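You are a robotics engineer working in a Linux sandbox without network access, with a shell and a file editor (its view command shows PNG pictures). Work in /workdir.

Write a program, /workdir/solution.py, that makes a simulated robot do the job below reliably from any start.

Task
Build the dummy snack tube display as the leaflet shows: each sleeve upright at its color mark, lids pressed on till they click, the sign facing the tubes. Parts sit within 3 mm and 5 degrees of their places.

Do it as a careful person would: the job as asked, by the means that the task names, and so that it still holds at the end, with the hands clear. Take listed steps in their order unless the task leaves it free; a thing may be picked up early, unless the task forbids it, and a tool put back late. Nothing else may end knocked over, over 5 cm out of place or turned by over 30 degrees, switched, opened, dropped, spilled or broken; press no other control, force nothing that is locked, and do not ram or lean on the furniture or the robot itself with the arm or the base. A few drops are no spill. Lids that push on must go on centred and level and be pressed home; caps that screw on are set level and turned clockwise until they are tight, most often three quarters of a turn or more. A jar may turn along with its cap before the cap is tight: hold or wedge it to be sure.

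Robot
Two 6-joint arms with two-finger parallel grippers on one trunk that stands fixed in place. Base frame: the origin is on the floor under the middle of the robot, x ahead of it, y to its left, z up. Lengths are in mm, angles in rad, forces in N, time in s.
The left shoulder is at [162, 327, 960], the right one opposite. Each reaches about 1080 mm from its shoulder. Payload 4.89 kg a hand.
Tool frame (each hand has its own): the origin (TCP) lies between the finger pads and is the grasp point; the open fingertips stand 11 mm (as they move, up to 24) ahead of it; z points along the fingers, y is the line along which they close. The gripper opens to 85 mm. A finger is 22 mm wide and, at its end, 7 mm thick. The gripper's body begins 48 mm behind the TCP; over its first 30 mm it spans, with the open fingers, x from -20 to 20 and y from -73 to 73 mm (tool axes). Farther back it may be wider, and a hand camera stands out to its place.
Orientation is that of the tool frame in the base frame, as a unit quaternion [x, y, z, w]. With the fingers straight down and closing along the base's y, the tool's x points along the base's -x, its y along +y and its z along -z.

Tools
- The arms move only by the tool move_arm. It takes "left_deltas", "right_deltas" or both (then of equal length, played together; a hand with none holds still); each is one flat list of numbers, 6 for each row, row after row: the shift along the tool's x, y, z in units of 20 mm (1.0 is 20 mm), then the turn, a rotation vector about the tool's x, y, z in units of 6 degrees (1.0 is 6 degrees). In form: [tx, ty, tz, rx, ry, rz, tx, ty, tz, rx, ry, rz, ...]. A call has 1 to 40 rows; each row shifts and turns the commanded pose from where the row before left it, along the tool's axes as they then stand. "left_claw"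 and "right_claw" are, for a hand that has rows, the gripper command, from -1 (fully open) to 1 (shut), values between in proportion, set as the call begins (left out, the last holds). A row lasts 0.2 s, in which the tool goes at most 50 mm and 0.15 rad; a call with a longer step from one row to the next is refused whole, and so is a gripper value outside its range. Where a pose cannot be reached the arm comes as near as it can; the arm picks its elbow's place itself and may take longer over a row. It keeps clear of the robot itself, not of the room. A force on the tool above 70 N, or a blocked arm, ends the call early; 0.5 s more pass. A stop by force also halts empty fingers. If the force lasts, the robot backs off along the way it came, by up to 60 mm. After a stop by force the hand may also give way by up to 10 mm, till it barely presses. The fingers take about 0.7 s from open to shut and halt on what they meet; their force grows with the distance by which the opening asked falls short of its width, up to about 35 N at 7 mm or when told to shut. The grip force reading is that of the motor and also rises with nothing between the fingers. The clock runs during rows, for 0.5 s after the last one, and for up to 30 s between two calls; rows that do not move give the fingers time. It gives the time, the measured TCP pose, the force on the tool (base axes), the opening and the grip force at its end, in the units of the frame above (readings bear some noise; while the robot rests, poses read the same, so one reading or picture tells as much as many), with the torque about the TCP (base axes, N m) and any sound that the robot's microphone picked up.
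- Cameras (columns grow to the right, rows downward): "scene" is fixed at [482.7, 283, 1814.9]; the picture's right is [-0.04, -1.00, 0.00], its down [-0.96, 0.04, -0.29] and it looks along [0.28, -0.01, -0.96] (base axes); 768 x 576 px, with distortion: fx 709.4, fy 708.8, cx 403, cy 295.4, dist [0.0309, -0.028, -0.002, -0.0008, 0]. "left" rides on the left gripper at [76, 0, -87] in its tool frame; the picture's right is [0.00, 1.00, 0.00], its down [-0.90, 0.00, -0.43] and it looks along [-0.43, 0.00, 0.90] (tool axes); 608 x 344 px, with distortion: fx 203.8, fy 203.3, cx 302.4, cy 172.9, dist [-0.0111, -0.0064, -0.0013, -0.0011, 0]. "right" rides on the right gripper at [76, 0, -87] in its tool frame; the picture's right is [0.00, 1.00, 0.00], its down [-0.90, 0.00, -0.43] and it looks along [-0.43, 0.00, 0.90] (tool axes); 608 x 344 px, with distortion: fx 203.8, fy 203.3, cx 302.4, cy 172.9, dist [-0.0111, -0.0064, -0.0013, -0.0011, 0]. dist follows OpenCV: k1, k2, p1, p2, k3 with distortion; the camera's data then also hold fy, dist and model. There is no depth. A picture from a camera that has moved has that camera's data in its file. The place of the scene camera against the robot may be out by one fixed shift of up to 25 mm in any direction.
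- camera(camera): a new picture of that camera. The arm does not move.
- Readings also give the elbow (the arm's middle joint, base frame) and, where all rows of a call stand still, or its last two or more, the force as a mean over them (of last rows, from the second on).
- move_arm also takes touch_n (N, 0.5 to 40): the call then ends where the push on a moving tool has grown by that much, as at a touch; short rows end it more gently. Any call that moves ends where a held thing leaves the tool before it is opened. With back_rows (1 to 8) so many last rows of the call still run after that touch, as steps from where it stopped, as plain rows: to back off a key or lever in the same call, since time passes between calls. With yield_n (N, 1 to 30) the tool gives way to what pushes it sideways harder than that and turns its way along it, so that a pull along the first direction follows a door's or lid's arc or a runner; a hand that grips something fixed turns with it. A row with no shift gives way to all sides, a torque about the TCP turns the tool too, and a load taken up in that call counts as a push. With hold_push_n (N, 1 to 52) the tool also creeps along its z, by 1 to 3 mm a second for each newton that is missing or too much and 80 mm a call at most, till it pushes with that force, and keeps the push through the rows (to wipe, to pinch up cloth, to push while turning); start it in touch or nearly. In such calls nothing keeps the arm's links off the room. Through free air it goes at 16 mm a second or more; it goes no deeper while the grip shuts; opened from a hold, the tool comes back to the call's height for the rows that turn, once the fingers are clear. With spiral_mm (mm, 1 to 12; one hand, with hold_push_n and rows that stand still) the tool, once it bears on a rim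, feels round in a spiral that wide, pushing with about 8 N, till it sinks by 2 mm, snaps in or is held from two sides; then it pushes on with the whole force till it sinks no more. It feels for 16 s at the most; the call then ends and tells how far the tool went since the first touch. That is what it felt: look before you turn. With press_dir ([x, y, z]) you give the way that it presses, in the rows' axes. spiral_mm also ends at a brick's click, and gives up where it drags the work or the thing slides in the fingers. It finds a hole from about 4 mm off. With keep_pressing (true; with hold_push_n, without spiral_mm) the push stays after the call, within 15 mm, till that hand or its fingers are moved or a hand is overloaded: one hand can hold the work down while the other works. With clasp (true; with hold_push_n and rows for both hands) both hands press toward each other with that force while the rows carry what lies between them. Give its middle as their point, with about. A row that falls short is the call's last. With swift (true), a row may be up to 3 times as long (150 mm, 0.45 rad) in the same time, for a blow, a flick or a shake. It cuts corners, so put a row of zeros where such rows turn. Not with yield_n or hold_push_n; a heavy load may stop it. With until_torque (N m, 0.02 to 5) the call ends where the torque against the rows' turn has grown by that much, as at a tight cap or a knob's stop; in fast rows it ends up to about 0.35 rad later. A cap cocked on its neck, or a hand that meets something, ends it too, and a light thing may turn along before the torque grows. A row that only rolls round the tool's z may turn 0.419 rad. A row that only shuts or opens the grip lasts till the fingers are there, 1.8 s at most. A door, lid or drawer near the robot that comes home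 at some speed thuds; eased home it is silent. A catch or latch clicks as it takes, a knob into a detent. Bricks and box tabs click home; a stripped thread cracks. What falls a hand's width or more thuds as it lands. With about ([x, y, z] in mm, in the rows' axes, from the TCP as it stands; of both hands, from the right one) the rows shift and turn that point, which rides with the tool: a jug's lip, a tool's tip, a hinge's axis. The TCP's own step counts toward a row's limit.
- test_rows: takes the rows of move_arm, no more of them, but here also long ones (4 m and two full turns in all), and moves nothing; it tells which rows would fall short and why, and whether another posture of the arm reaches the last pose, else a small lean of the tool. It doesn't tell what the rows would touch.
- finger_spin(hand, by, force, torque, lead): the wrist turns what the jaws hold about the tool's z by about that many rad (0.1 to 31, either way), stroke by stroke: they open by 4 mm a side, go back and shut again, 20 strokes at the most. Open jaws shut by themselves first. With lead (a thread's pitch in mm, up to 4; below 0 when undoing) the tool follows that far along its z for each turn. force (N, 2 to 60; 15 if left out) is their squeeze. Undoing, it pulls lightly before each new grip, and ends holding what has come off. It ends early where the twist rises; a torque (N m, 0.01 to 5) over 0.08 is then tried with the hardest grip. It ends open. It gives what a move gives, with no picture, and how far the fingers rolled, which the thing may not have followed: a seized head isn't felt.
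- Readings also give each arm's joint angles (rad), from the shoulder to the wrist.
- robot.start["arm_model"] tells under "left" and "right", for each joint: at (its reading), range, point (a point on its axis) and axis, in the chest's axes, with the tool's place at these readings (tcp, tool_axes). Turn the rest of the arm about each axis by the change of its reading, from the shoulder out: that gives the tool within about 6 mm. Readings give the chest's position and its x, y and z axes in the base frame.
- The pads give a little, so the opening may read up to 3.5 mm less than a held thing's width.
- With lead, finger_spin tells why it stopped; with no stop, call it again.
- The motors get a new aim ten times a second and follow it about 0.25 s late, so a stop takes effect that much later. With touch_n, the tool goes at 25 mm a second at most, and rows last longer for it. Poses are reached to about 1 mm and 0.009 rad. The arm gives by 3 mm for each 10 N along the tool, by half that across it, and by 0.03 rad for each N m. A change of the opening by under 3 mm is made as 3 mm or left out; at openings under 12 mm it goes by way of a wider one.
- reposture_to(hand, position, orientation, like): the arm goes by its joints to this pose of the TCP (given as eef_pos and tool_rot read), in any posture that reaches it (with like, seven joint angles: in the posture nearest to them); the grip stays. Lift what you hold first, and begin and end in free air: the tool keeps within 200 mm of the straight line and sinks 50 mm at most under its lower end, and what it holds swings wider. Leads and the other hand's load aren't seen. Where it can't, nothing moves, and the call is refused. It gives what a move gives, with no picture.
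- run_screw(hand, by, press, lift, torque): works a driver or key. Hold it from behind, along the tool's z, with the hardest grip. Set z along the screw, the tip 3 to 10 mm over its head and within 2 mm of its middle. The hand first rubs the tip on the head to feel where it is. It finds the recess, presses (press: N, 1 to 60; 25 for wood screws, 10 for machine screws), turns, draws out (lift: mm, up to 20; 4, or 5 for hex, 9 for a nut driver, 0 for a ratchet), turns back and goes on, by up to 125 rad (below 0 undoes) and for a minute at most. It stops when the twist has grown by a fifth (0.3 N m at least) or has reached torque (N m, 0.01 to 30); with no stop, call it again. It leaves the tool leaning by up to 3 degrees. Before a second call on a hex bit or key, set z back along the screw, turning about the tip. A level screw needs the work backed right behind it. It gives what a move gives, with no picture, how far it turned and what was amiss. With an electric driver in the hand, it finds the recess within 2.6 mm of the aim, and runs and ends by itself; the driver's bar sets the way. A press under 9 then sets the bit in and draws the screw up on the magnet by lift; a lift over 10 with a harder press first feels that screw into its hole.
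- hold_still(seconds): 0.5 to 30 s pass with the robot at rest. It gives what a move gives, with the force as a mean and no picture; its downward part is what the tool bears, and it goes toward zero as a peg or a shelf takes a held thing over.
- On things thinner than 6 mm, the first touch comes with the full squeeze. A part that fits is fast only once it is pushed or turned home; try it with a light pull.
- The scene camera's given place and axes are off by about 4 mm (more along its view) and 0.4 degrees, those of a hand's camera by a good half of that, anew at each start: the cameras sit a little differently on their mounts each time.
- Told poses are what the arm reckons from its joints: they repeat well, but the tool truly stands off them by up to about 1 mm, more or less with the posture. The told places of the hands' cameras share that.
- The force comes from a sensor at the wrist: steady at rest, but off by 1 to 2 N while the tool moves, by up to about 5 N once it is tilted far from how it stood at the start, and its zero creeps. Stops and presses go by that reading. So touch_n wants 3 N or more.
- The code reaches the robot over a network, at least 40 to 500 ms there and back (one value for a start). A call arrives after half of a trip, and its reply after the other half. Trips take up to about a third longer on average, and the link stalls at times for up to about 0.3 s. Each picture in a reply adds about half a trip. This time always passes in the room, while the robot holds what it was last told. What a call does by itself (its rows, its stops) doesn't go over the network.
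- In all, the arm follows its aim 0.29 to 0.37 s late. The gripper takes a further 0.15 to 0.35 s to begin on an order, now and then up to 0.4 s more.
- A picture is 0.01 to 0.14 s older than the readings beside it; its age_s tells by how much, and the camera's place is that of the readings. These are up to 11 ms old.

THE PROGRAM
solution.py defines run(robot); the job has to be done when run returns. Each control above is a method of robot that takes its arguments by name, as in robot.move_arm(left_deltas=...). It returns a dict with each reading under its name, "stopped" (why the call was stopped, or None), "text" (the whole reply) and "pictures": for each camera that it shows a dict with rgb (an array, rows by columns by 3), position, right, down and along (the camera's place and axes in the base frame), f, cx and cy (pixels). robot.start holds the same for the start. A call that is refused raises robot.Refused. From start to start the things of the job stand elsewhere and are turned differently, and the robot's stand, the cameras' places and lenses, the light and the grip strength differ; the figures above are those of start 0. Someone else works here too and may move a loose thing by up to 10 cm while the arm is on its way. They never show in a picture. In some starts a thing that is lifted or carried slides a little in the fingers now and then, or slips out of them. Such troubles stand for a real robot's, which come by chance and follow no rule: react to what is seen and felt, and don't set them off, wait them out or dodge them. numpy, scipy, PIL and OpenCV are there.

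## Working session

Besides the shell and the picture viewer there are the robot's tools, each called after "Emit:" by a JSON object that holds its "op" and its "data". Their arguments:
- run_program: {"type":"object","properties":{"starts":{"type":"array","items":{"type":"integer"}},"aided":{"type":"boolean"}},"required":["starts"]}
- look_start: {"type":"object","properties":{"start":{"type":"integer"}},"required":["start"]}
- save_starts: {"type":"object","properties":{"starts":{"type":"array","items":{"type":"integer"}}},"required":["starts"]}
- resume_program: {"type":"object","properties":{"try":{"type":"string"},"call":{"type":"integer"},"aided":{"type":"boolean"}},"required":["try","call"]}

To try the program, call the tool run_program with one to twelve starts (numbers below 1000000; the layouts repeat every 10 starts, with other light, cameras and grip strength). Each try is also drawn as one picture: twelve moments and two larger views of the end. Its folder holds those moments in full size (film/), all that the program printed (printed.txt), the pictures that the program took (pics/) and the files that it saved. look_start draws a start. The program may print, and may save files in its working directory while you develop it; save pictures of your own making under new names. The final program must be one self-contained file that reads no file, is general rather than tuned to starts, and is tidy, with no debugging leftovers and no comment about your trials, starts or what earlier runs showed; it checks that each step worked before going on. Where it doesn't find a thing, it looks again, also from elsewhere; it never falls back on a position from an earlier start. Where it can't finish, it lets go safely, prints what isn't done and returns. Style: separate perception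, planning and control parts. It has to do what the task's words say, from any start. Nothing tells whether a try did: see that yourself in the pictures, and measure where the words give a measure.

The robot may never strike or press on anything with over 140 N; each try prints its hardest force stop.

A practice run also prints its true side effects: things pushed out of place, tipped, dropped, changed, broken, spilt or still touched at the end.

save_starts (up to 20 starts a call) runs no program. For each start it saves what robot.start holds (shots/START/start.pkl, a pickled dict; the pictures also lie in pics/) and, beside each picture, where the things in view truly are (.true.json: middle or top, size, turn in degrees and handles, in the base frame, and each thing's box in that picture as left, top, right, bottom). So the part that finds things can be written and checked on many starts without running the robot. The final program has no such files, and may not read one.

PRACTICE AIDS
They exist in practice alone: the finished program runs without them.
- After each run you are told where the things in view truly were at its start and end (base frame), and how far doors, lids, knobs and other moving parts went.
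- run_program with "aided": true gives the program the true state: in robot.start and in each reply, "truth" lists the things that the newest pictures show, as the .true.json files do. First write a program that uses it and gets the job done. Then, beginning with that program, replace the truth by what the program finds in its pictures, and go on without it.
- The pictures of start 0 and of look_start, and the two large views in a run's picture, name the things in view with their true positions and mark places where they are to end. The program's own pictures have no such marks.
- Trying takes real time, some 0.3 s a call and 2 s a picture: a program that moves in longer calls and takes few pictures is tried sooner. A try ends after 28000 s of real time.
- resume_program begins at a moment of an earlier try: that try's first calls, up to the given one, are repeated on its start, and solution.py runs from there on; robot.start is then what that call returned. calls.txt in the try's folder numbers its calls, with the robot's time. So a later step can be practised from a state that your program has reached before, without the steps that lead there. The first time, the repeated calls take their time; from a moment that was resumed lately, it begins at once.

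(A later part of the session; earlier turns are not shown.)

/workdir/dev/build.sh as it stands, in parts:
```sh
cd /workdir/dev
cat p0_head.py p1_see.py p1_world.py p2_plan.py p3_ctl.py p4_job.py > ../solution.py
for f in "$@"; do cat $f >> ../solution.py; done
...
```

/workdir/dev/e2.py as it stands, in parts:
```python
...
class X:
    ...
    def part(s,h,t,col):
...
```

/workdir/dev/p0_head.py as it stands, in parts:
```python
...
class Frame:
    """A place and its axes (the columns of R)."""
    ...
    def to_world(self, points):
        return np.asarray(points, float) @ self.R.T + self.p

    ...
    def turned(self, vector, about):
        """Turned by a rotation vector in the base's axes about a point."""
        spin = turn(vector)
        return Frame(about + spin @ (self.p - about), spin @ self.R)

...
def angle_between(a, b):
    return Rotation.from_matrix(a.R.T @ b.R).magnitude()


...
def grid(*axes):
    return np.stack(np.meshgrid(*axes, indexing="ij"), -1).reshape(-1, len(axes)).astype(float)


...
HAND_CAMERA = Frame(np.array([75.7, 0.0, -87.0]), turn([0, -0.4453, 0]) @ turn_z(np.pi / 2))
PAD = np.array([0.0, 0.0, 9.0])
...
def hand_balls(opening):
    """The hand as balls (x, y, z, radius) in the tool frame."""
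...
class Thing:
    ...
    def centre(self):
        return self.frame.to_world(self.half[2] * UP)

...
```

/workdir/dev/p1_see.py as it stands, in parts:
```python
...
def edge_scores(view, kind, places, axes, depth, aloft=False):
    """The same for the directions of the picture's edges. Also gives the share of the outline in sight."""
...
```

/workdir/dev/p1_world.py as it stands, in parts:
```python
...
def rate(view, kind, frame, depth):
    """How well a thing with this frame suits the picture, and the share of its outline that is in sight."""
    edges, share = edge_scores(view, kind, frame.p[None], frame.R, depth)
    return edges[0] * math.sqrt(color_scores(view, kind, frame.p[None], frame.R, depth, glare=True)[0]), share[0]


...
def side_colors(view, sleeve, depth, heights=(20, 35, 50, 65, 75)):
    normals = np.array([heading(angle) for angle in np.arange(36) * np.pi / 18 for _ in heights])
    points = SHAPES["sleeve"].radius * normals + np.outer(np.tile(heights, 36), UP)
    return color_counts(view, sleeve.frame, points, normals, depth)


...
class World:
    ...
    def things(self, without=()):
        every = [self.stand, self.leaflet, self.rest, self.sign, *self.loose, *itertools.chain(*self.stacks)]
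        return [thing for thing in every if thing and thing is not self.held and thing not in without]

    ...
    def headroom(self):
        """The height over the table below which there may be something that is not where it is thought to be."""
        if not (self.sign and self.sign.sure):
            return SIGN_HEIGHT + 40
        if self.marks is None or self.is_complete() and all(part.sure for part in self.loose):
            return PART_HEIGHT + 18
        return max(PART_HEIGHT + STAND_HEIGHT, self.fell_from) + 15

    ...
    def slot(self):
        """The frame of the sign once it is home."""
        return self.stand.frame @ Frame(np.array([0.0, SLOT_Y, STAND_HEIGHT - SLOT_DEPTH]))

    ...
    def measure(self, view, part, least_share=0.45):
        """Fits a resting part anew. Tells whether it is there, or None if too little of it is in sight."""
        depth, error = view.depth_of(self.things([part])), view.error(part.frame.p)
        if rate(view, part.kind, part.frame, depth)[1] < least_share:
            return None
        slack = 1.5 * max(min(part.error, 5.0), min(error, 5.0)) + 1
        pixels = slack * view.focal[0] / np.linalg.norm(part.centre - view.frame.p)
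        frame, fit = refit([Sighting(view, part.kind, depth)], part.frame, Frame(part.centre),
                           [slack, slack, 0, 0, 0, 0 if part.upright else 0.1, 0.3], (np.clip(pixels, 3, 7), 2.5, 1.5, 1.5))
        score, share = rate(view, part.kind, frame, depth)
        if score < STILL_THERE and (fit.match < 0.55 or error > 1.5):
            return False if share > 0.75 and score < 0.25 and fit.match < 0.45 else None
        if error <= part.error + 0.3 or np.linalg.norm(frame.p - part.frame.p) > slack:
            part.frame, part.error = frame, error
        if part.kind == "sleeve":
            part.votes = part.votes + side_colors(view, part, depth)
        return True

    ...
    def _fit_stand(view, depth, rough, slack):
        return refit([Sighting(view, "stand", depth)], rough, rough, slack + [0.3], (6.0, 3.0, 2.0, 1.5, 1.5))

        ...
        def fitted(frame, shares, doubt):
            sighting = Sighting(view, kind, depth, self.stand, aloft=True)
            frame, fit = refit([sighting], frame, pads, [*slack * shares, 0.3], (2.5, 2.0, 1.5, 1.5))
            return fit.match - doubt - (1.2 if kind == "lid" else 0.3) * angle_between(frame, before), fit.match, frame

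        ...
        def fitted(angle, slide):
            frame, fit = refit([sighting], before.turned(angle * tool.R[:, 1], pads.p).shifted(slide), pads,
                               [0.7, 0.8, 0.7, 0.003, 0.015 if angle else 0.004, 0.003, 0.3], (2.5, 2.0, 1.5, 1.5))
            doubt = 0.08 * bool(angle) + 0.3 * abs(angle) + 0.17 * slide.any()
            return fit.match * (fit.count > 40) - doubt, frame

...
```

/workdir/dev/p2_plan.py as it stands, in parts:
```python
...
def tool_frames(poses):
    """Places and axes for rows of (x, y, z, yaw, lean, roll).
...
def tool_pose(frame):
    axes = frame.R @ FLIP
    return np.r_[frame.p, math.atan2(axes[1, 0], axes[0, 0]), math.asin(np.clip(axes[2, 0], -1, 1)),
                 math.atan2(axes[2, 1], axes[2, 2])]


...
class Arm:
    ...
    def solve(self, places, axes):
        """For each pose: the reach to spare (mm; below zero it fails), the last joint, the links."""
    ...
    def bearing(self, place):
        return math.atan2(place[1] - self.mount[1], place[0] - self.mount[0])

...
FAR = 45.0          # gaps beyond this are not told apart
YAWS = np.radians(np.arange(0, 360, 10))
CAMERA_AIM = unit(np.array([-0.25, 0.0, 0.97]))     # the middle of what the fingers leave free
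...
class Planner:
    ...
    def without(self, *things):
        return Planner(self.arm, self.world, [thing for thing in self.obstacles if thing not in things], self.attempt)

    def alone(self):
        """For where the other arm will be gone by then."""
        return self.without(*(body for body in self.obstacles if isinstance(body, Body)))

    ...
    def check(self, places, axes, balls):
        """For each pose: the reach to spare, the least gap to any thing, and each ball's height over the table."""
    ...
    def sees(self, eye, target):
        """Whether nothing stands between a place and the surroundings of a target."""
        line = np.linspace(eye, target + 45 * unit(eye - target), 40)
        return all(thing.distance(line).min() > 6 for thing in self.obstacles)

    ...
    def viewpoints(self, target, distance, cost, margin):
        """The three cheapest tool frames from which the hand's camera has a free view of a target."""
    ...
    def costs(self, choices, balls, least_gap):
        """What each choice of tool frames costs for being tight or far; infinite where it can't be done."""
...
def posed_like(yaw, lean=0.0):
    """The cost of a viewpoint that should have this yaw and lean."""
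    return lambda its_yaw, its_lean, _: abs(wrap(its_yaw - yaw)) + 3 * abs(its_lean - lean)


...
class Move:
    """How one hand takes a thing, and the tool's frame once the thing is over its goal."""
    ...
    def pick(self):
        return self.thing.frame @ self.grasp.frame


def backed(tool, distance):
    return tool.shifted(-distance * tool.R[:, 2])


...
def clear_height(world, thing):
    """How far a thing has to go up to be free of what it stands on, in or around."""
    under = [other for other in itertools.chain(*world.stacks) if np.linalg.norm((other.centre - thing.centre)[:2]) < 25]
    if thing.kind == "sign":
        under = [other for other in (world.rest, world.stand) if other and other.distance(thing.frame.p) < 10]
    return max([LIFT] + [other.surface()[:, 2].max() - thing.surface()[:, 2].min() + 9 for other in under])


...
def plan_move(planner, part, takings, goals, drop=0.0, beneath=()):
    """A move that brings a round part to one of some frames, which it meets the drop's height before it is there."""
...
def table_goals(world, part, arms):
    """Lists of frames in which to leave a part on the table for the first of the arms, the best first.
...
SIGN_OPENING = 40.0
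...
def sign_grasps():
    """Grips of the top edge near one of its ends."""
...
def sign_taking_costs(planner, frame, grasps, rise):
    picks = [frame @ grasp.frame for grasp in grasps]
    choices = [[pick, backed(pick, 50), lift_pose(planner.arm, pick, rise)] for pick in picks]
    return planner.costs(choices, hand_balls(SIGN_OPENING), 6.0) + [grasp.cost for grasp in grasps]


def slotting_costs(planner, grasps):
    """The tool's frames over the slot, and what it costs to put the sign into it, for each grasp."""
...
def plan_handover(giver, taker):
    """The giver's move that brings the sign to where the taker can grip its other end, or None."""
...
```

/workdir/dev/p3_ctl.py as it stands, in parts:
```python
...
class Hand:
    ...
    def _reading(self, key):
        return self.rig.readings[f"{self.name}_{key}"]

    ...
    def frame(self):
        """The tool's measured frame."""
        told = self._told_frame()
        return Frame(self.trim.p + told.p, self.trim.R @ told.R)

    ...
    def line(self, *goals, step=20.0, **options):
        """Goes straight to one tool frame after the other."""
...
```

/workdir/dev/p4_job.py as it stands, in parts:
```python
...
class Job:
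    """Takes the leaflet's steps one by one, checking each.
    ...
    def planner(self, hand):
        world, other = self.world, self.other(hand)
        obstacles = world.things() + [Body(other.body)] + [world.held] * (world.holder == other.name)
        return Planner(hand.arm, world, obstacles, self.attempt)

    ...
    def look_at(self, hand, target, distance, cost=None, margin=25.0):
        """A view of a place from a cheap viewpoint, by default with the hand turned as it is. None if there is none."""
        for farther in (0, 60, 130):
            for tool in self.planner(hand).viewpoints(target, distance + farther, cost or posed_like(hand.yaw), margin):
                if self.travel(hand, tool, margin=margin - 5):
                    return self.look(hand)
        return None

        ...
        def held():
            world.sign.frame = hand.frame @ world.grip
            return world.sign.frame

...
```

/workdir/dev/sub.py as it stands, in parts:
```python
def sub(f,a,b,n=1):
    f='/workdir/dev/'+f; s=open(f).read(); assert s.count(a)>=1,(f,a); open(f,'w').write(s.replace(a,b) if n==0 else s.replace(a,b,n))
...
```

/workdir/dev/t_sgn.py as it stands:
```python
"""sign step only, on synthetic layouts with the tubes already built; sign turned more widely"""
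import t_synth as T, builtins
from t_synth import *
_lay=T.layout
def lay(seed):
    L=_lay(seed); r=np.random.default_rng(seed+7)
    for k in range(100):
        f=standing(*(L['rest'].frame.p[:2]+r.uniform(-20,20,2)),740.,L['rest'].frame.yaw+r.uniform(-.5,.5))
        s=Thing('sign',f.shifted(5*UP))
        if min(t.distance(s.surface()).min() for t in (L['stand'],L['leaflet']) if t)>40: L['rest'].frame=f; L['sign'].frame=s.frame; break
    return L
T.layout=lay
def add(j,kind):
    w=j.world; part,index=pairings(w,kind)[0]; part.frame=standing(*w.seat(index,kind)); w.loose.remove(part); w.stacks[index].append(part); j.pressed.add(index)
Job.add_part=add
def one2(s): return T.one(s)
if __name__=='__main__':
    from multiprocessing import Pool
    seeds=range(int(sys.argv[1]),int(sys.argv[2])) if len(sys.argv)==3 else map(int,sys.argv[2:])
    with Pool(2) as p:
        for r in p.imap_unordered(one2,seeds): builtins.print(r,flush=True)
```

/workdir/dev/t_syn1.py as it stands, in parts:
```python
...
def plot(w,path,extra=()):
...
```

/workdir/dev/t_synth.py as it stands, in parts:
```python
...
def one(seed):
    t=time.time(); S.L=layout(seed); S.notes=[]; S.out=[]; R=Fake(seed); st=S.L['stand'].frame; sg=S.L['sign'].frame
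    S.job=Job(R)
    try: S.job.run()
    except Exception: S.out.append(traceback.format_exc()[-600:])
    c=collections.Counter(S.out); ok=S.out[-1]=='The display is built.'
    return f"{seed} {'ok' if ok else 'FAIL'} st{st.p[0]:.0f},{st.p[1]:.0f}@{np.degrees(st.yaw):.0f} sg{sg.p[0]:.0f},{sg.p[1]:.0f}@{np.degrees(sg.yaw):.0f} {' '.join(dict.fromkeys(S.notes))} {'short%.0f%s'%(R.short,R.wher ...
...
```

```bash
cd /workdir/dev; pkill -f t_synth.py; cat > t_tmp.py <<'E'
import t_synth as T, builtins
from t_synth import *
P=builtins.print
_la=Job.look_at
def la(j,h,t,d,cost=None,margin=25.):
    before=tool_pose(h.aim); o=_la(j,h,t,d,cost,margin)
    if j.step.startswith('setting up'):
        P('look_at',h.name,t.round(),bool(o),[len(j.planner(h).viewpoints(t,d+f,cost or posed_like(h.yaw),margin)) for f in (0,60,130)],np.degrees(tool_pose(h.aim)[3:5]).round())
        if not o and j.world.held is None:
            pl=j.planner(h); angles=grid(YAWS,np.arange(-5,5)*.2,[0]); axes=tool_frames(np.c_[np.zeros_like(angles),angles])[1]
            places=t-axes@(HAND_CAMERA.p+d*CAMERA_AIM); spare,gaps,heights=pl.check(places,axes,hand_balls(85.))
            good=(spare>12)&(gaps>=margin)&(heights.min(1)>j.world.headroom()); P('  reach',(spare>12).sum(),'gap',((spare>12)&(gaps>=margin)).sum(),'good',good.sum(),'sees',sum(pl.sees(Frame(p,R).to_world(HAND_CAMERA.p),t) for p,R in zip(places[good],axes[good])))
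    return o
Job.look_at=la
for s in map(int,sys.argv[1:]): P(one(s)[:100])
E
python3 t_tmp.py 1043 1054 1057
```

```text
look_at left [ 967. -840.  835.] False [0, 0, 0] [0. 0.]
  reach 0 gap 0 good 0 sees 0
look_at left [ 967. -840.  835.] False [0, 0, 0] [0. 0.]
  reach 0 gap 0 good 0 sees 0
look_at left [ 967. -840.  835.] False [0, 0, 0] [0. 0.]
  reach 0 gap 0 good 0 sees 0
1043 FAIL st820,-289@-23 sg967,-840@-126 r8 l3  14s setting up the sign: the sign is not where it wa
look_at left [ 876. -871.  835.] False [0, 0, 0] [0. 0.]
  reach 0 gap 0 good 0 sees 0
look_at left [ 876. -871.  835.] False [0, 0, 0] [0. 0.]
  reach 0 gap 0 good 0 sees 0
look_at left [ 876. -871.  835.] False [0, 0, 0] [0. 0.]
  reach 0 gap 0 good 0 sees 0
1054 FAIL st880,-392@-24 sg876,-871@170 r8 l3  17s setting up the sign: the sign is not where it was
look_at left [  848. -1024.   835.] False [0, 0, 0] [-0.  0.]
  reach 0 gap 0 good 0 sees 0
look_at left [  848. -1024.   835.] False [0, 0, 0] [-0.  0.]
  reach 0 gap 0 good 0 sees 0
look_at left [  848. -1024.   835.] False [0, 0, 0] [-0.  0.]
  reach 0 gap 0 good 0 sees 0
1057 FAIL st831,-574@13 sg848,-1024@-156 r8 l3  21s setting up the sign: the sign is not where it wa
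```

```bash
cd /workdir/dev; cat > t_tmp.py <<'E'
import t_sgn, t_synth as T, builtins
T.layout=t_sgn._lay
from t_synth import *
import t_syn1
P=builtins.print
G=plan_handover.__globals__
_ps=T.plan_sign; ims=[]
def ps(pl):
    o=_ps(pl)
    if pl.attempt==0:
        g=sign_grasps(); s=pl.world.sign; q=pl.without(s)
        a=slotting_costs(q.alone(),g)[1]; b=sign_taking_costs(q,s.frame,g,clear_height(pl.world,s))
        def d(c):
            r=collections.defaultdict(list)
            for x,cc in zip(g,c):
                if np.isfinite(cc): r[round(x.frame.to_world(PAD)[0]),int(x.frame.R[1,1]>0)].append(round(np.degrees(math.asin(x.frame.R[0,2]))))
            return ' '.join(f'{k[0]}{"ab"[k[1]]}:{min(v)}..{max(v)}' for k,v in sorted(r.items()))
        P(' slot',d(a)); P(' take',d(b)); P(' both',d(a+b))
        ims.append(cv2.resize(t_syn1.plot(pl.world,0),None,fx=.5,fy=.5,interpolation=cv2.INTER_AREA))
    return o
T.plan_sign=ps
for s in map(int,sys.argv[1:]): P(T.one(s)[:70])
cv2.imwrite('/workdir/tmp/m.png',np.vstack([np.hstack(ims[:2]),np.hstack(ims[2:4])]))
E
python3 t_tmp.py 1043 1054 1057 1002
```

```text
 slot -86a:-30..60 -86b:-30..60 -70a:-30..60 -70b:-30..60 -50a:-20..60 -50b:-20..60 -25a:-20..50 -25b:-20..50 25a:-10..40 25b:-10..30 50a:0..40 50b:0..30 70a:0..40 70b:0..30 86a:10..40 86b:10..30
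 take 
 both 
1043 FAIL st820,-289@-23 sg967,-840@-126 r8 l3  8s setting up the sign
 slot -86a:-20..60 -86b:-20..60 -70a:-20..60 -70b:-20..60 -50a:-10..60 -50b:-10..60 -25a:-10..50 -25b:-10..50 25a:10..40 25b:10..30 50a:10..40 50b:10..30 70a:20..40 70b:20..30 86a:20..40 86b:20..30
 take -86a:-30..-30 -86b:-40..-30 -70a:-30..-30 -70b:-40..-30 -50a:-30..-20 -50b:-40..-20 -25a:-30..-20 -25b:-40..-20 25a:-50..-10 25b:-50..-10 50a:-60..-10 50b:-60..-10 70a:-60..0 70b:-60..0 86a:-60..0 86b:-60..0
 both 
1054 FAIL st880,-392@-24 sg876,-871@170 r8 l3  7s setting up the sign:
 slot -86a:-30..60 -86b:-30..60 -70a:-30..60 -70b:-30..60 -50a:-30..60 -50b:-30..60 -25a:-20..50 -25b:-20..50 25a:-10..40 25b:-10..30 50a:0..40 50b:0..30 70a:0..40 70b:0..30 86a:0..40 86b:0..30
 take 25a:-50..-50 25b:-50..-50 50a:-50..-40 50b:-50..-40 70a:-50..-40 70b:-50..-40 86a:-50..-40 86b:-50..-40
 both 
1057 FAIL st831,-574@13 sg848,-1024@-156 r8 l3  7s setting up the sign
 slot -86a:-30..50 -86b:-40..50 -70a:-30..50 -70b:-40..50 -50a:-30..60 -50b:-40..60 -25a:-30..50 -25b:-40..50 25a:-50..40 25b:-50..30 50a:-50..40 50b:-50..30 70a:-50..40 70b:-50..30 86a:-50..40 86b:-50..30
 take 
 both 
1002 FAIL st735,566@134 sg1010,223@-101 l8 r3  3s setting up the sign:
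```

View /workdir/tmp/m.png

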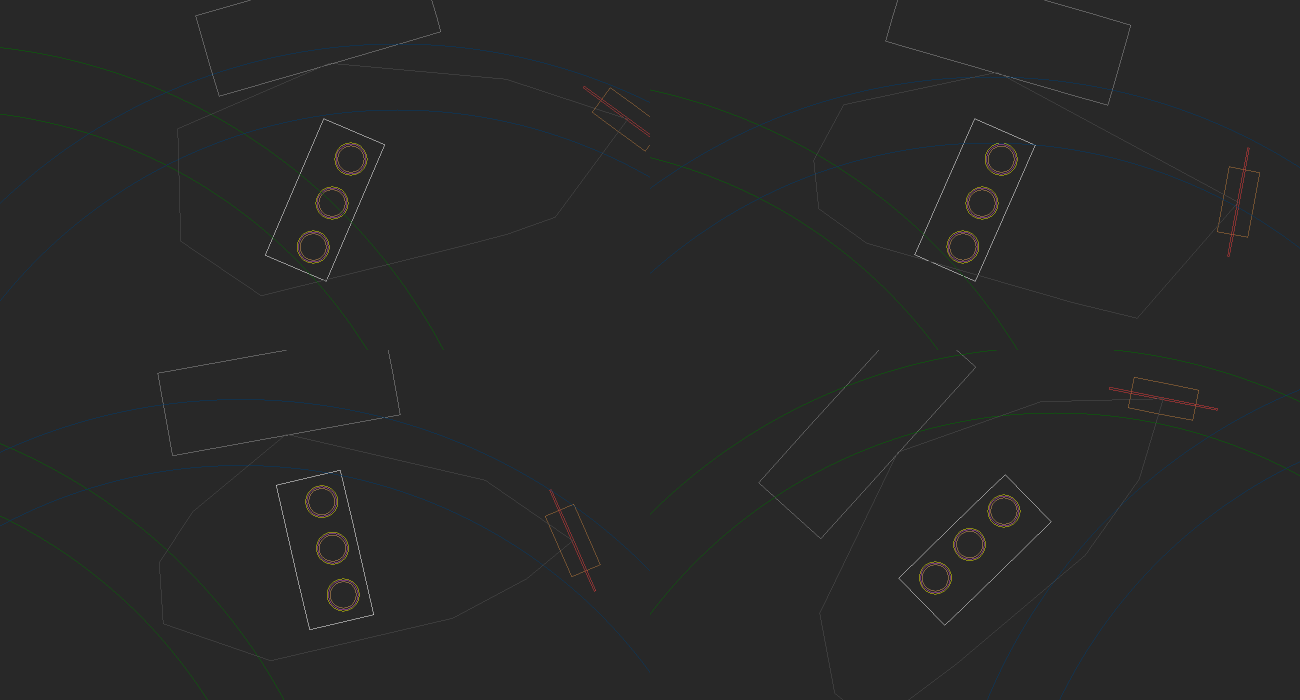

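```bash
cd /workdir/dev; for f in p0_head p1_see p1_world p2_plan p3_ctl p4_job; do awk -v f=$f 'length>120{print f":"NR": "$0}' $f.py; done
```

```text
p1_see:238:     corners = [(x * width / 2, side * thickness / 2, z * height) for x, z in ((-1, 0), (1, 0), (1, 1), (-1, 1), (-1, 0))]
p1_see:497:         edges = sum(edge_scores(view, kind, places[likely], axes[likely], depth)[0] for view, depth in zip(views, depths))
p1_world:59:         at_top, at_foot = (side_colors(view, part, depth, heights).max() for heights in ((top - 2.5, top - 4), (2.5, 4)))
p1_world:209:             ruled_out = any(kind == part.kind and np.linalg.norm(place - part.centre) < 40 for kind, place in self.ruled_out)
p1_world:284:         known = any(other.kind == guess.kind and other.sure and other.distance(guess.centre) < 3 for other in self.things())
p1_world:287:         scores, shares = np.array(sorted(rate(view, guess.kind, guess.frame, depth) for view, depth in zip(views, depths))).T
p1_world:321:                            [slack, slack, 0, 0, 0, 0 if part.upright else 0.1, 0.3], (np.clip(pixels, 3, 7), 2.5, 1.5, 1.5))
p1_world:359:         frame, fit = max((self._fit_stand(view, depth, rough, [3, 3, 1 if home else 4, 0, 0, 0.02]) for rough in roughs),
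p1_world:477:             score, frame = max((fitted(angle, slide) for angle in np.radians(np.arange(-15, 16, 1.5)) for slide in slides),
p2_plan:115:         points = np.r_[grid(np.linspace(-96, 96, 13), [0], [4]), grid(np.linspace(-96, 96, 7), [0], (35, 70, 105, 140, 176))]
p2_plan:391:     return above if arm.solve(above.p[None], above.R[None])[0][0] > 2 else backed(pick, height / max(-pick.R[2, 2], 0.3))
p2_plan:396:     under = [other for other in itertools.chain(*world.stacks) if np.linalg.norm((other.centre - thing.centre)[:2]) < 25]
p2_plan:545:     moves = (plan_move(planner, part, takings, goals) for goals in table_goals(planner.world, part, (main_arm, planner.arm)))
p2_plan:693:                 moves.append(Move(sign, grasps[firsts][costs.argmin()], SIGN_OPENING, hovers[costs.argmin()], costs.min()))
p3_ctl:35:         return Frame(np.array(self._reading("eef_pos"), float), Rotation.from_quat(self._reading("tool_rot")).as_matrix())
p3_ctl:100:                 self.aim = Frame(self.frame.p, (self.aim if angle_between(self.aim, self.frame) < 0.02 else self.frame).R)
p4_job:99:         views = [self.look_at(hand, middle, distance, posed_like(hand.arm.bearing(middle) + hand.arm.mirror[1] * yaw, lean))
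p4_job:119:         views = (self.look_at(hand, as_seen, 330, posed_like(hand.arm.bearing(as_seen) + yaw), FAR) for yaw in (0.0, 0.8, -0.8))
p4_job:165:         """Looks at a doubted part from three sides, at the end of a fallen core, and feels whether a lid is on its back."""
p4_job:501:         hand.line(hand.aim.turned(math.asin(held().R[2, 0]) * slot.R[:, 1], held().to_world(corner)), step=2.0, touch_n=5)
```

```bash
cd /workdir/dev; python3 - <<'E'
from sub import *
sub('p1_see.py','''    corners = [(x * width / 2, side * thickness / 2, z * height) for x, z in ((-1, 0), (1, 0), (1, 1), (-1, 1), (-1, 0))]
''','''    corners = [(x * width / 2, side * thickness / 2, z * height)
               for x, z in ((-1, 0), (1, 0), (1, 1), (-1, 1), (-1, 0))]
''')
sub('p1_see.py','''        edges = sum(edge_scores(view, kind, places[likely], axes[likely], depth)[0] for view, depth in zip(views, depths))
''','''        edges = sum(edge_scores(view, kind, places[likely], axes[likely], depth)[0]
                    for view, depth in zip(views, depths))
''')
sub('p1_world.py','''        at_top, at_foot = (side_colors(view, part, depth, heights).max() for heights in ((top - 2.5, top - 4), (2.5, 4)))
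''','''        at_top, at_foot = (side_colors(view, part, depth, heights).max()
                           for heights in ((top - 2.5, top - 4), (2.5, 4)))
''')
sub('p1_world.py','''            ruled_out = any(kind == part.kind and np.linalg.norm(place - part.centre) < 40 for kind, place in self.ruled_out)
''','''            ruled_out = any(kind == part.kind and math.dist(place, part.centre) < 40 for kind, place in self.ruled_out)
''')
sub('p1_world.py','''        known = any(other.kind == guess.kind and other.sure and other.distance(guess.centre) < 3 for other in self.things())
''','''        known = any(other.kind == guess.kind and other.sure and other.distance(guess.centre) < 3
                    for other in self.things())
''')
sub('p1_world.py','''        scores, shares = np.array(sorted(rate(view, guess.kind, guess.frame, depth) for view, depth in zip(views, depths))).T
''','''        ratings = sorted(rate(view, guess.kind, guess.frame, depth) for view, depth in zip(views, depths))
        scores, shares = np.array(ratings).T
''')
sub('p1_world.py','''        pixels = slack * view.focal[0] / np.linalg.norm(part.centre - view.frame.p)
''','''        reach = np.clip(slack * view.focal[0] / np.linalg.norm(part.centre - view.frame.p), 3, 7)
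''')
sub('p1_world.py','(np.clip(pixels, 3, 7), 2.5, 1.5, 1.5))','(reach, 2.5, 1.5, 1.5))')
sub('p1_world.py','''        frame, fit = max((self._fit_stand(view, depth, rough, [3, 3, 1 if home else 4, 0, 0, 0.02]) for rough in roughs),
                         key=lambda pair: pair[1].match * (pair[1].count > 40))
''','''        tries = [self._fit_stand(view, depth, rough, [3, 3, 1 if home else 4, 0, 0, 0.02]) for rough in roughs]
        frame, fit = max(tries, key=lambda pair: pair[1].match * (pair[1].count > 40))
''')
sub('p1_world.py','''            score, frame = max((fitted(angle, slide) for angle in np.radians(np.arange(-15, 16, 1.5)) for slide in slides),
                               key=lambda fit: fit[0])
''','''            tries = [fitted(angle, slide) for angle in np.radians(np.arange(-15, 16, 1.5)) for slide in slides]
            score, frame = max(tries, key=lambda fit: fit[0])
''')
sub('p2_plan.py','''        points = np.r_[grid(np.linspace(-96, 96, 13), [0], [4]), grid(np.linspace(-96, 96, 7), [0], (35, 70, 105, 140, 176))]
''','''        points = np.r_[grid(np.linspace(-96, 96, 13), [0], [4]),
                       grid(np.linspace(-96, 96, 7), [0], (35, 70, 105, 140, 176))]
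''')
sub('p2_plan.py','''    return above if arm.solve(above.p[None], above.R[None])[0][0] > 2 else backed(pick, height / max(-pick.R[2, 2], 0.3))
''','''    spare = arm.solve(above.p[None], above.R[None])[0][0]
    return above if spare > 2 else backed(pick, height / max(-pick.R[2, 2], 0.3))
''')
sub('p2_plan.py','if np.linalg.norm((other.centre - thing.centre)[:2]) < 25]','if math.dist(other.centre[:2], thing.centre[:2]) < 25]')
sub('p2_plan.py','''    moves = (plan_move(planner, part, takings, goals) for goals in table_goals(planner.world, part, (main_arm, planner.arm)))
''','''    moves = (plan_move(planner, part, takings, goals)
             for goals in table_goals(planner.world, part, (main_arm, planner.arm)))
''')
sub('p2_plan.py','''                moves.append(Move(sign, grasps[firsts][costs.argmin()], SIGN_OPENING, hovers[costs.argmin()], costs.min()))
''','''                best = costs.argmin()
                moves.append(Move(sign, grasps[firsts][best], SIGN_OPENING, hovers[best], costs[best]))
''')
sub('p3_ctl.py','''        return Frame(np.array(self._reading("eef_pos"), float), Rotation.from_quat(self._reading("tool_rot")).as_matrix())
''','''        axes = Rotation.from_quat(self._reading("tool_rot")).as_matrix()
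        return Frame(np.array(self._reading("eef_pos"), float), axes)
''')
sub('p3_ctl.py','''                self.aim = Frame(self.frame.p, (self.aim if angle_between(self.aim, self.frame) < 0.02 else self.frame).R)
''','''                turned = angle_between(self.aim, self.frame) > 0.02
                self.aim = self.frame if turned else Frame(self.frame.p, self.aim.R)
''')
sub('p4_job.py','''        views = [self.look_at(hand, middle, distance, posed_like(hand.arm.bearing(middle) + hand.arm.mirror[1] * yaw, lean))
                 for yaw, lean, distance in poses]
        return list(filter(None, views))
''','''        ahead, outward = hand.arm.bearing(middle), hand.arm.mirror[1]
        return list(filter(None, (self.look_at(hand, middle, distance, posed_like(ahead + outward * yaw, lean))
                                  for yaw, lean, distance in poses)))
''')
sub('p4_job.py','''        views = (self.look_at(hand, as_seen, 330, posed_like(hand.arm.bearing(as_seen) + yaw), FAR) for yaw in (0.0, 0.8, -0.8))
''','''        views = (self.look_at(hand, as_seen, 330, posed_like(hand.arm.bearing(as_seen) + yaw), FAR)
                 for yaw in (0.0, 0.8, -0.8))
''')
sub('p4_job.py','"""Looks at a doubted part from three sides, at the end of a fallen core, and feels whether a lid is on its back."""','"""Looks at a doubted part from three sides and at a fallen core\'s end; feels whether a lid is on its back."""')
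sub('p4_job.py','''        hand.line(hand.aim.turned(math.asin(held().R[2, 0]) * slot.R[:, 1], held().to_world(corner)), step=2.0, touch_n=5)
''','''        level = hand.aim.turned(math.asin(held().R[2, 0]) * slot.R[:, 1], held().to_world(corner))
        hand.line(level, step=2.0, touch_n=5)
''')
E
sh build.sh; python3 lint.py; python3 t_synth.py x 4 7 | cut -c1-150; sh build.sh dbg.py; tar czf ../bak/dev_049.tgz *.py *.sh
```

```text
long way 38
2791 lines; over 120: 0 max 120
4 ok st841,332@174 sg900,-63@-121 l8 r3 handover  15s 
7 ok st860,-416@99 sg480,-708@162 r8 l3  16s 
```

Emit:
{"op": "run_program", "data": {"starts": [210,211,212,213,214,215,216,217,218,219]}}

```text
start 210: the program ran to its end; ended at 565 s after 296 calls; force stops 0; side effects: none; picture: runs/049_start210/film.png
truly, at the start (base frame, mm): display stand middle [809.0, 293.0, 751.0], turned -88.0 degrees; ballast weight middle [704.0, 99.0, 754.0], turned -179.0 degrees; wooden core middle [752.0, 489.0, 781.0], turned -59.0 degrees; green sleeve middle [754.0, 579.0, 783.0], turned 65.0 degrees; ballast weight middle [944.0, 350.0, 754.0], turned -56.0 degrees; wooden core middle [664.0, 391.0, 781.0], turned 46.0 degrees; pink sleeve middle [843.0, 582.0, 783.0], turned 11.0 degrees; ballast weight middle [680.0, 253.0, 754.0], turned 141.0 degrees; wooden core middle [870.0, 480.0, 781.0], turned 95.0 degrees; blue sleeve middle [668.0, 620.0, 783.0], turned -111.0 degrees; display sign middle [830.0, -108.0, 835.0], turned -162.0 degrees; tube lid middle [673.0, -7.0, 747.0], turned 149.0 degrees; tube lid middle [857.0, 92.0, 747.0], turned 74.0 degrees; tube lid middle [975.0, 64.0, 747.0], turned 166.0 degrees; sign rest middle [829.0, -105.0, 750.0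], turned -72.0 degrees
truly, at the end (base frame, mm): display stand middle [809.0, 293.0, 751.0], turned -88.0 degrees; ballast weight middle [799.0, 206.0, 772.0], turned -178.0 degrees; green sleeve middle [791.0, 380.0, 810.0], turned 36.0 degrees; ballast weight middle [792.0, 380.0, 772.0], turned -56.0 degrees; pink sleeve middle [796.0, 292.0, 810.0], turned 71.0 degrees; ballast weight middle [795.0, 292.0, 772.0], turned 141.0 degrees; blue sleeve middle [800.0, 206.0, 810.0], turned -112.0 degrees; display sign middle [854.0, 295.0, 836.0], turned -88.0 degrees; tube lid middle [791.0, 380.0, 848.0], turned 149.0 degrees; tube lid middle [796.0, 292.0, 848.0], turned 74.0 degrees; tube lid middle [800.0, 206.0, 848.0], turned 128.0 degrees
The display is built.
t=565 cpu=67 pics=115

start 211: the program ran to its end; ended at 762 s after 321 calls; force stops 0; side effects: none; picture: runs/049_start211/film.png
truly, at the start (base frame, mm): display stand middle [766.0, 323.0, 751.0], turned 139.0 degrees; ballast weight middle [652.0, 117.0, 754.0], turned -93.0 degrees; wooden core middle [744.0, 671.0, 781.0], turned 74.0 degrees; green sleeve middle [775.0, 570.0, 783.0], turned 13.0 degrees; ballast weight middle [967.0, 257.0, 754.0], turned 4.0 degrees; wooden core middle [856.0, 672.0, 781.0], turned 107.0 degrees; pink sleeve middle [954.0, 567.0, 783.0], turned 56.0 degrees; ballast weight middle [981.0, 132.0, 754.0], turned 146.0 degrees; wooden core middle [981.0, 396.0, 781.0], turned 44.0 degrees; blue sleeve middle [690.0, 515.0, 783.0], turned 151.0 degrees; display sign middle [877.0, -129.0, 835.0], turned -172.0 degrees; tube lid middle [745.0, -54.0, 747.0], turned 19.0 degrees; tube lid middle [800.0, 105.0, 747.0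], turned -21.0 degrees; tube lid middle [882.0, 6.0, 747.0], turned -92.0 degrees; mold panel middle [818.0, -479.0, 773.0], turned 0.0 degrees; mold panel middle [818.0, -443.0, 773.0], turned 0.0 degrees
truly, at the end (base frame, mm): display stand middle [766.0, 323.0, 751.0], turned 139.0 degrees; ballast weight middle [841.0, 278.0, 772.0], turned -93.0 degrees; green sleeve middle [840.0, 278.0, 810.0], turned 13.0 degrees; ballast weight middle [776.0, 334.0, 772.0], turned 4.0 degrees; pink sleeve middle [776.0, 334.0, 810.0], turned 52.0 degrees; ballast weight middle [710.0, 391.0, 772.0], turned 154.0 degrees; blue sleeve middle [709.0, 391.0, 810.0], turned -145.0 degrees; display sign middle [737.0, 289.0, 836.0], turned 139.0 degrees; tube lid middle [709.0, 391.0, 848.0], turned 18.0 degrees; tube lid middle [776.0, 334.0, 848.0], turned -21.0 degrees; tube lid middle [840.0, 278.0, 848.0], turned -92.0 degrees
adding a weight: stopped in row 8 (left hand): the held thing left the tool; the commanded pose is now the measured one
The display is built.
t=762 cpu=82 pics=124

start 212: the program ran to its end; ended at 588 s after 305 calls; force stops 0; side effects: none; picture: runs/049_start212/film.png
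truly, at the start (base frame, mm): display stand middle [820.0, 306.0, 751.0], turned -90.0 degrees; ballast weight middle [956.0, 229.0, 754.0], turned 6.0 degrees; wooden core middle [711.0, 684.0, 781.0], turned 75.0 degrees; green sleeve middle [788.0, 551.0, 783.0], turned -105.0 degrees; ballast weight middle [670.0, 169.0, 754.0], turned -35.0 degrees; wooden core middle [972.0, 438.0, 781.0], turned -61.0 degrees; pink sleeve middle [967.0, 556.0, 783.0], turned -126.0 degrees; ballast weight middle [924.0, 116.0, 754.0], turned 13.0 degrees; wooden core middle [710.0, 444.0, 781.0], turned 36.0 degrees; blue sleeve middle [678.0, 566.0, 783.0], turned 159.0 degrees; display sign middle [772.0, -129.0, 835.0], turned -150.0 degrees; tube lid middle [667.0, -6.0, 747.0], turned 3.0 degrees; tube lid middle [771.0, 86.0, 747.0], turned -99.0 degrees; tube lid middle [933.0, -35.0, 747.0], turned 97.0 degrees; sign rest middle [771.0, -127.0, 750.0], turned -60.0 degrees
truly, at the end (base frame, mm): display stand middle [820.0, 306.0, 751.0], turned -90.0 degrees; ballast weight middle [807.0, 306.0, 772.0], turned 6.0 degrees; green sleeve middle [807.0, 393.0, 810.0], turned -126.0 degrees; ballast weight middle [807.0, 393.0, 772.0], turned -35.0 degrees; pink sleeve middle [806.0, 305.0, 810.0], turned -115.0 degrees; ballast weight middle [806.0, 218.0, 772.0], turned 12.0 degrees; blue sleeve middle [805.0, 219.0, 810.0], turned 159.0 degrees; display sign middle [864.0, 306.0, 836.0], turned -90.0 degrees; tube lid middle [805.0, 219.0, 848.0], turned 3.0 degrees; tube lid middle [806.0, 305.0, 848.0], turned -98.0 degrees; tube lid middle [807.0, 393.0, 848.0], turned 67.0 degrees
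The display is built.
t=588 cpu=63 pics=118

start 213: the program ran to its end; ended at 607 s after 297 calls; force stops 0; side effects: none; picture: runs/049_start213/film.png
truly, at the start (base frame, mm): display stand middle [851.0, 446.0, 751.0], turned -91.0 degrees; ballast weight middle [656.0, 307.0, 754.0], turned 160.0 degrees; wooden core middle [972.0, 466.0, 781.0], turned 116.0 degrees; green sleeve middle [710.0, 441.0, 783.0], turned 141.0 degrees; ballast weight middle [756.0, 173.0, 754.0], turned -173.0 degrees; wooden core middle [973.0, 265.0, 781.0], turned -42.0 degrees; pink sleeve middle [856.0, 688.0, 783.0], turned -175.0 degrees; ballast weight middle [909.0, 168.0, 754.0], turned 94.0 degrees; wooden core middle [986.0, 665.0, 781.0], turned -162.0 degrees; blue sleeve middle [690.0, 585.0, 783.0], turned -99.0 degrees; display sign middle [796.0, -123.0, 835.0], turned -146.0 degrees; tube lid middle [700.0, 14.0, 747.0], turned -34.0 degrees; tube lid middle [823.0, 87.0, 747.0], turned -166.0 degrees; tube lid middle [998.0, 71.0, 747.0], turned 53.0 degrees
truly, at the end (base frame, mm): display stand middle [851.0, 446.0, 751.0], turned -91.0 degrees; ballast weight middle [837.0, 446.0, 772.0], turned 160.0 degrees; green sleeve middle [839.0, 533.0, 810.0], turned 151.0 degrees; ballast weight middle [839.0, 533.0, 772.0], turned -174.0 degrees; pink sleeve middle [837.0, 447.0, 810.0], turned -175.0 degrees; ballast weight middle [835.0, 359.0, 772.0], turned 94.0 degrees; blue sleeve middle [835.0, 359.0, 810.0], turned -99.0 degrees; display sign middle [895.0, 446.0, 836.0], turned -91.0 degrees; tube lid middle [839.0, 533.0, 848.0], turned -34.0 degrees; tube lid middle [837.0, 447.0, 848.0], turned -166.0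 degrees; tube lid middle [835.0, 359.0, 848.0], turned -17.0 degrees
The display is built.
t=607 cpu=73 pics=116

start 214: the program ran to its end; ended at 753 s after 354 calls; force stops 0; side effects: none; picture: runs/049_start214/film.png
truly, at the start (base frame, mm): display stand middle [848.0, 307.0, 751.0], turned -68.0 degrees; ballast weight middle [649.0, 112.0, 754.0], turned -71.0 degrees; wooden core middle [666.0, 577.0, 781.0], turned 133.0 degrees; green sleeve middle [863.0, 606.0, 783.0], turned 169.0 degrees; ballast weight middle [671.0, 280.0, 754.0], turned 72.0 degrees; wooden core middle [687.0, 427.0, 781.0], turned -167.0 degrees; pink sleeve middle [969.0, 566.0, 783.0], turned 15.0 degrees; ballast weight middle [992.0, 1.0, 754.0], turned -50.0 degrees; wooden core middle [884.0, 501.0, 781.0], turned 166.0 degrees; blue sleeve middle [694.0, 665.0, 783.0], turned -46.0 degrees; display sign middle [916.0, -116.0, 835.0], turned -150.0 degrees; tube lid middle [768.0, 102.0, 747.0], turned -73.0 degrees; tube lid middle [707.0, -15.0, 747.0], turned 174.0 degrees; tube lid middle [892.0, 9.0, 747.0], turned 164.0 degrees
truly, at the end (base frame, mm): display stand middle [848.0, 307.0, 751.0], turned -68.0 degrees; ballast weight middle [868.0, 221.0, 772.0], turned -71.0 degrees; green sleeve middle [803.0, 382.0, 810.0], turned 168.0 degrees; ballast weight middle [835.0, 301.0, 772.0], turned 72.0 degrees; pink sleeve middle [835.0, 301.0, 810.0], turned 4.0 degrees; ballast weight middle [802.0, 382.0, 772.0], turned -49.0 degrees; blue sleeve middle [868.0, 221.0, 810.0], turned -46.0 degrees; display sign middle [889.0, 323.0, 836.0], turned -68.0 degrees; tube lid middle [835.0, 301.0, 848.0], turned -72.0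 degrees; tube lid middle [803.0, 382.0, 848.0], turned 177.0 degrees; tube lid middle [868.0, 221.0, 848.0], turned 165.0 degrees
adding a weight: the weight doesn't sit right
adding a lid: the lid is no longer there
The display is built.
t=753 cpu=109 pics=137

start 215: the program ran to its end; ended at 629 s after 307 calls; force stops 0; side effects: none; picture: runs/049_start215/film.png
truly, at the start (base frame, mm): display stand middle [824.0, 327.0, 751.0], turned 148.0 degrees; ballast weight middle [671.0, 128.0, 754.0], turned -96.0 degrees; wooden core middle [762.0, 520.0, 781.0], turned 113.0 degrees; green sleeve middle [760.0, 611.0, 783.0], turned 25.0 degrees; ballast weight middle [800.0, 138.0, 754.0], turned -56.0 degrees; wooden core middle [990.0, 556.0, 781.0], turned -38.0 degrees; pink sleeve middle [869.0, 545.0, 783.0], turned -87.0 degrees; ballast weight middle [968.0, 114.0, 754.0], turned -166.0 degrees; wooden core middle [829.0, 688.0, 781.0], turned 178.0 degrees; blue sleeve middle [687.0, 717.0, 783.0], turned -11.0 degrees; display sign middle [825.0, -119.0, 835.0], turned -164.0 degrees; tube lid middle [700.0, -27.0, 747.0], turned -20.0 degrees; tube lid middle [864.0, 47.0, 747.0], turned 97.0 degrees; tube lid middle [973.0, -12.0, 747.0], turned 40.0 degrees
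truly, at the end (base frame, mm): display stand middle [824.0, 327.0, 751.0], turned 148.0 degrees; green sleeve middle [906.0, 294.0, 810.0], turned 24.0 degrees; ballast weight middle [832.0, 339.0, 772.0], turned -56.0 degrees; pink sleeve middle [832.0, 339.0, 810.0], turned -87.0 degrees; blue sleeve middle [758.0, 385.0, 810.0], turned -11.0 degrees; display sign middle [800.0, 290.0, 836.0], turned 148.0 degrees; tube lid middle [758.0, 385.0, 848.0], turned -20.0 degrees; tube lid middle [832.0, 339.0, 848.0], turned 97.0 degrees; tube lid middle [906.0, 294.0, 849.0], turned 40.0 degrees
The display is built.
t=629 cpu=70 pics=120

start 216: the program ran to its end; ended at 693 s after 355 calls; force stops 0; side effects: none; picture: runs/049_start216/film.png
truly, at the start (base frame, mm): display stand middle [811.0, 315.0, 751.0], turned -96.0 degrees; ballast weight middle [741.0, 103.0, 754.0], turned 85.0 degrees; wooden core middle [687.0, 439.0, 781.0], turned 8.0 degrees; green sleeve middle [883.0, 671.0, 783.0], turned 86.0 degrees; ballast weight middle [668.0, 287.0, 754.0], turned -87.0 degrees; wooden core middle [787.0, 563.0, 781.0], turned -103.0 degrees; pink sleeve middle [869.0, 554.0, 783.0], turned 1.0 degrees; ballast weight middle [951.0, 269.0, 754.0], turned -89.0 degrees; wooden core middle [970.0, 518.0, 781.0], turned -147.0 degrees; blue sleeve middle [687.0, 551.0, 783.0], turned -56.0 degrees; display sign middle [775.0, -130.0, 835.0], turned 157.0 degrees; tube lid middle [678.0, -18.0, 747.0], turned 162.0 degrees; tube lid middle [805.0, 22.0, 747.0], turned -95.0 degrees; tube lid middle [913.0, 104.0, 747.0], turned -164.0 degrees; sign rest middle [776.0, -127.0, 750.0], turned -113.0 degrees
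truly, at the end (base frame, mm): display stand middle [811.0, 315.0, 751.0], turned -96.0 degrees; ballast weight middle [789.0, 230.0, 772.0], turned 85.0 degrees; green sleeve middle [806.0, 402.0, 810.0], turned 87.0 degrees; ballast weight middle [798.0, 316.0, 772.0], turned -87.0 degrees; pink sleeve middle [798.0, 317.0, 810.0], turned 1.0 degrees; ballast weight middle [806.0, 403.0, 772.0], turned -95.0 degrees; blue sleeve middle [790.0, 230.0, 810.0], turned -56.0 degrees; display sign middle [855.0, 311.0, 836.0], turned -96.0 degrees; tube lid middle [806.0, 402.0, 848.0], turned 172.0 degrees; tube lid middle [790.0, 230.0, 848.0], turned -95.0 degrees; tube lid middle [798.0, 317.0, 848.0], turned -164.0 degrees
adding a weight: the weight is no longer there
setting up the sign: the sign doesn't go down the slot
The display is built.
t=693 cpu=89 pics=140

start 217: the program ran to its end; ended at 733 s after 303 calls; force stops 0; side effects: none; picture: runs/049_start217/film.png
truly, at the start (base frame, mm): display stand middle [849.0, -453.0, 751.0], turned -98.0 degrees; ballast weight middle [751.0, -673.0, 754.0], turned 38.0 degrees; wooden core middle [608.0, -425.0, 781.0], turned 50.0 degrees; green sleeve middle [1053.0, -161.0, 783.0], turned 81.0 degrees; ballast weight middle [709.0, -306.0, 754.0], turned -92.0 degrees; wooden core middle [789.0, -208.0, 781.0], turned 12.0 degrees; pink sleeve middle [938.0, -234.0, 783.0], turned -98.0 degrees; ballast weight middle [475.0, -781.0, 754.0], turned -132.0 degrees; wooden core middle [1079.0, -256.0, 781.0], turned 105.0 degrees; blue sleeve middle [890.0, -134.0, 783.0], turned -68.0 degrees; display sign middle [510.0, -690.0, 835.0], turned 137.0 degrees; tube lid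 middle [542.0, -522.0, 747.0], turned -70.0 degrees; tube lid middle [632.0, -603.0, 747.0], turned 138.0 degrees; tube lid middle [786.0, -767.0, 747.0], turned 162.0 degrees; sign rest middle [512.0, -687.0, 750.0], turned -133.0 degrees
truly, at the end (base frame, mm): display stand middle [849.0, -453.0, 751.0], turned -98.0 degrees; ballast weight middle [823.0, -537.0, 772.0], turned 38.0 degrees; green sleeve middle [847.0, -365.0, 810.0], turned 140.0 degrees; ballast weight middle [835.0, -451.0, 772.0], turned -92.0 degrees; pink sleeve middle [836.0, -451.0, 810.0], turned -97.0 degrees; blue sleeve middle [823.0, -538.0, 810.0], turned -68.0 degrees; display sign middle [893.0, -461.0, 836.0], turned -98.0 degrees; tube lid middle [823.0, -538.0, 848.0], turned -71.0 degrees; tube lid middle [836.0, -451.0, 848.0], turned 138.0 degrees; tube lid middle [847.0, -365.0, 848.0], turned 163.0 degrees; sign rest middle [512.0, -688.0, 750.0], turned -133.0 degrees; mold panel middle [316.0, -911.0, 773.0], turned -45.0 degrees
The display is built.
t=733 cpu=73 pics=117

start 218: the program ran to its end; ended at 638 s after 322 calls; force stops 0; side effects: none; picture: runs/049_start218/film.png
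truly, at the start (base frame, mm): display stand middle [752.0, -418.0, 751.0], turned -133.0 degrees; ballast weight middle [657.0, -275.0, 754.0], turned -65.0 degrees; wooden core middle [823.0, -139.0, 781.0], turned 82.0 degrees; green sleeve middle [900.0, -195.0, 783.0], turned -89.0 degrees; ballast weight middle [617.0, -358.0, 754.0], turned -62.0 degrees; wooden core middle [867.0, -456.0, 781.0], turned 143.0 degrees; pink sleeve middle [926.0, -300.0, 783.0], turned 150.0 degrees; ballast weight middle [684.0, -633.0, 754.0], turned -21.0 degrees; wooden core middle [995.0, -360.0, 781.0], turned -9.0 degrees; blue sleeve middle [1014.0, -103.0, 783.0], turned -94.0 degrees; display sign middle [447.0, -695.0, 835.0], turned 126.0 degrees; tube lid middle [468.0, -528.0, 747.0], turned 131.0 degrees; tube lid middle [530.0, -457.0, 747.0], turned 41.0 degrees; tube lid middle [592.0, -703.0, 747.0], turned -92.0 degrees; sign rest middle [449.0, -693.0, 750.0], turned -144.0 degrees
truly, at the end (base frame, mm): display stand middle [752.0, -418.0, 751.0], turned -133.0 degrees; ballast weight middle [801.0, -346.0, 772.0], turned -65.0 degrees; green sleeve middle [802.0, -345.0, 810.0], turned -89.0 degrees; ballast weight middle [742.0, -408.0, 772.0], turned -62.0 degrees; pink sleeve middle [743.0, -408.0, 810.0], turned 140.0 degrees; ballast weight middle [683.0, -472.0, 772.0], turned -16.0 degrees; blue sleeve middle [683.0, -471.0, 810.0], turned -94.0 degrees; display sign middle [784.0, -449.0, 836.0], turned -133.0 degrees; tube lid middle [683.0, -471.0, 848.0], turned 130.0 degrees; tube lid middle [743.0, -408.0, 848.0], turned 41.0 degrees; tube lid middle [802.0, -345.0, 848.0], turned -91.0 degrees; sign rest middle [449.0, -693.0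, 750.0], turned -144.0 degrees; mold panel middle [281.0, -876.0, 773.0], turned -45.0 degrees; mold panel middle [255.0, -902.0, 773.0], turned -45.0 degrees
adding a weight: stopped in row 3 (right hand): the held thing left the tool; the commanded pose is now the measured one
The display is built.
t=638 cpu=87 pics=125

start 219: the program ran to its end; ended at 703 s after 296 calls; force stops 0; side effects: none; picture: runs/049_start219/film.png
truly, at the start (base frame, mm): display stand middle [845.0, 323.0, 751.0], turned 18.0 degrees; ballast weight middle [762.0, 106.0, 754.0], turned 88.0 degrees; wooden core middle [651.0, 690.0, 781.0], turned 162.0 degrees; green sleeve middle [764.0, 606.0, 783.0], turned 9.0 degrees; ballast weight middle [939.0, 98.0, 754.0], turned -85.0 degrees; wooden core middle [893.0, 515.0, 781.0], turned -138.0 degrees; pink sleeve middle [915.0, 658.0, 783.0], turned -120.0 degrees; ballast weight middle [946.0, -83.0, 754.0], turned 174.0 degrees; wooden core middle [658.0, 463.0, 781.0], turned 4.0 degrees; blue sleeve middle [661.0, 543.0, 783.0], turned 143.0 degrees; display sign middle [768.0, -104.0, 835.0], turned -169.0 degrees; tube lid middle [649.0, -1.0, 747.0], turned -68.0 degrees; tube lid middle [778.0, 1.0, 747.0], turned 179.0 degrees; tube lid middle [923.0, -2.0, 747.0], turned 171.0 degrees; sign rest middle [767.0, -101.0, 750.0], turned -79.0 degrees
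truly, at the end (base frame, mm): display stand middle [845.0, 323.0, 751.0], turned 18.0 degrees; ballast weight middle [850.0, 310.0, 772.0], turned 89.0 degrees; green sleeve middle [767.0, 281.0, 810.0], turned 9.0 degrees; ballast weight middle [933.0, 337.0, 772.0], turned -85.0 degrees; pink sleeve middle [850.0, 310.0, 810.0], turned -120.0 degrees; ballast weight middle [767.0, 282.0, 772.0], turned 175.0 degrees; blue sleeve middle [933.0, 337.0, 810.0], turned 143.0 degrees; display sign middle [831.0, 365.0, 836.0], turned 18.0 degrees; tube lid middle [933.0, 337.0, 848.0], turned -68.0 degrees; tube lid middle [850.0, 310.0, 848.0], turned 178.0 degrees; tube lid middle [767.0, 281.0, 848.0], turned -179.0 degrees
The display is built.
t=703 cpu=69 pics=115
```

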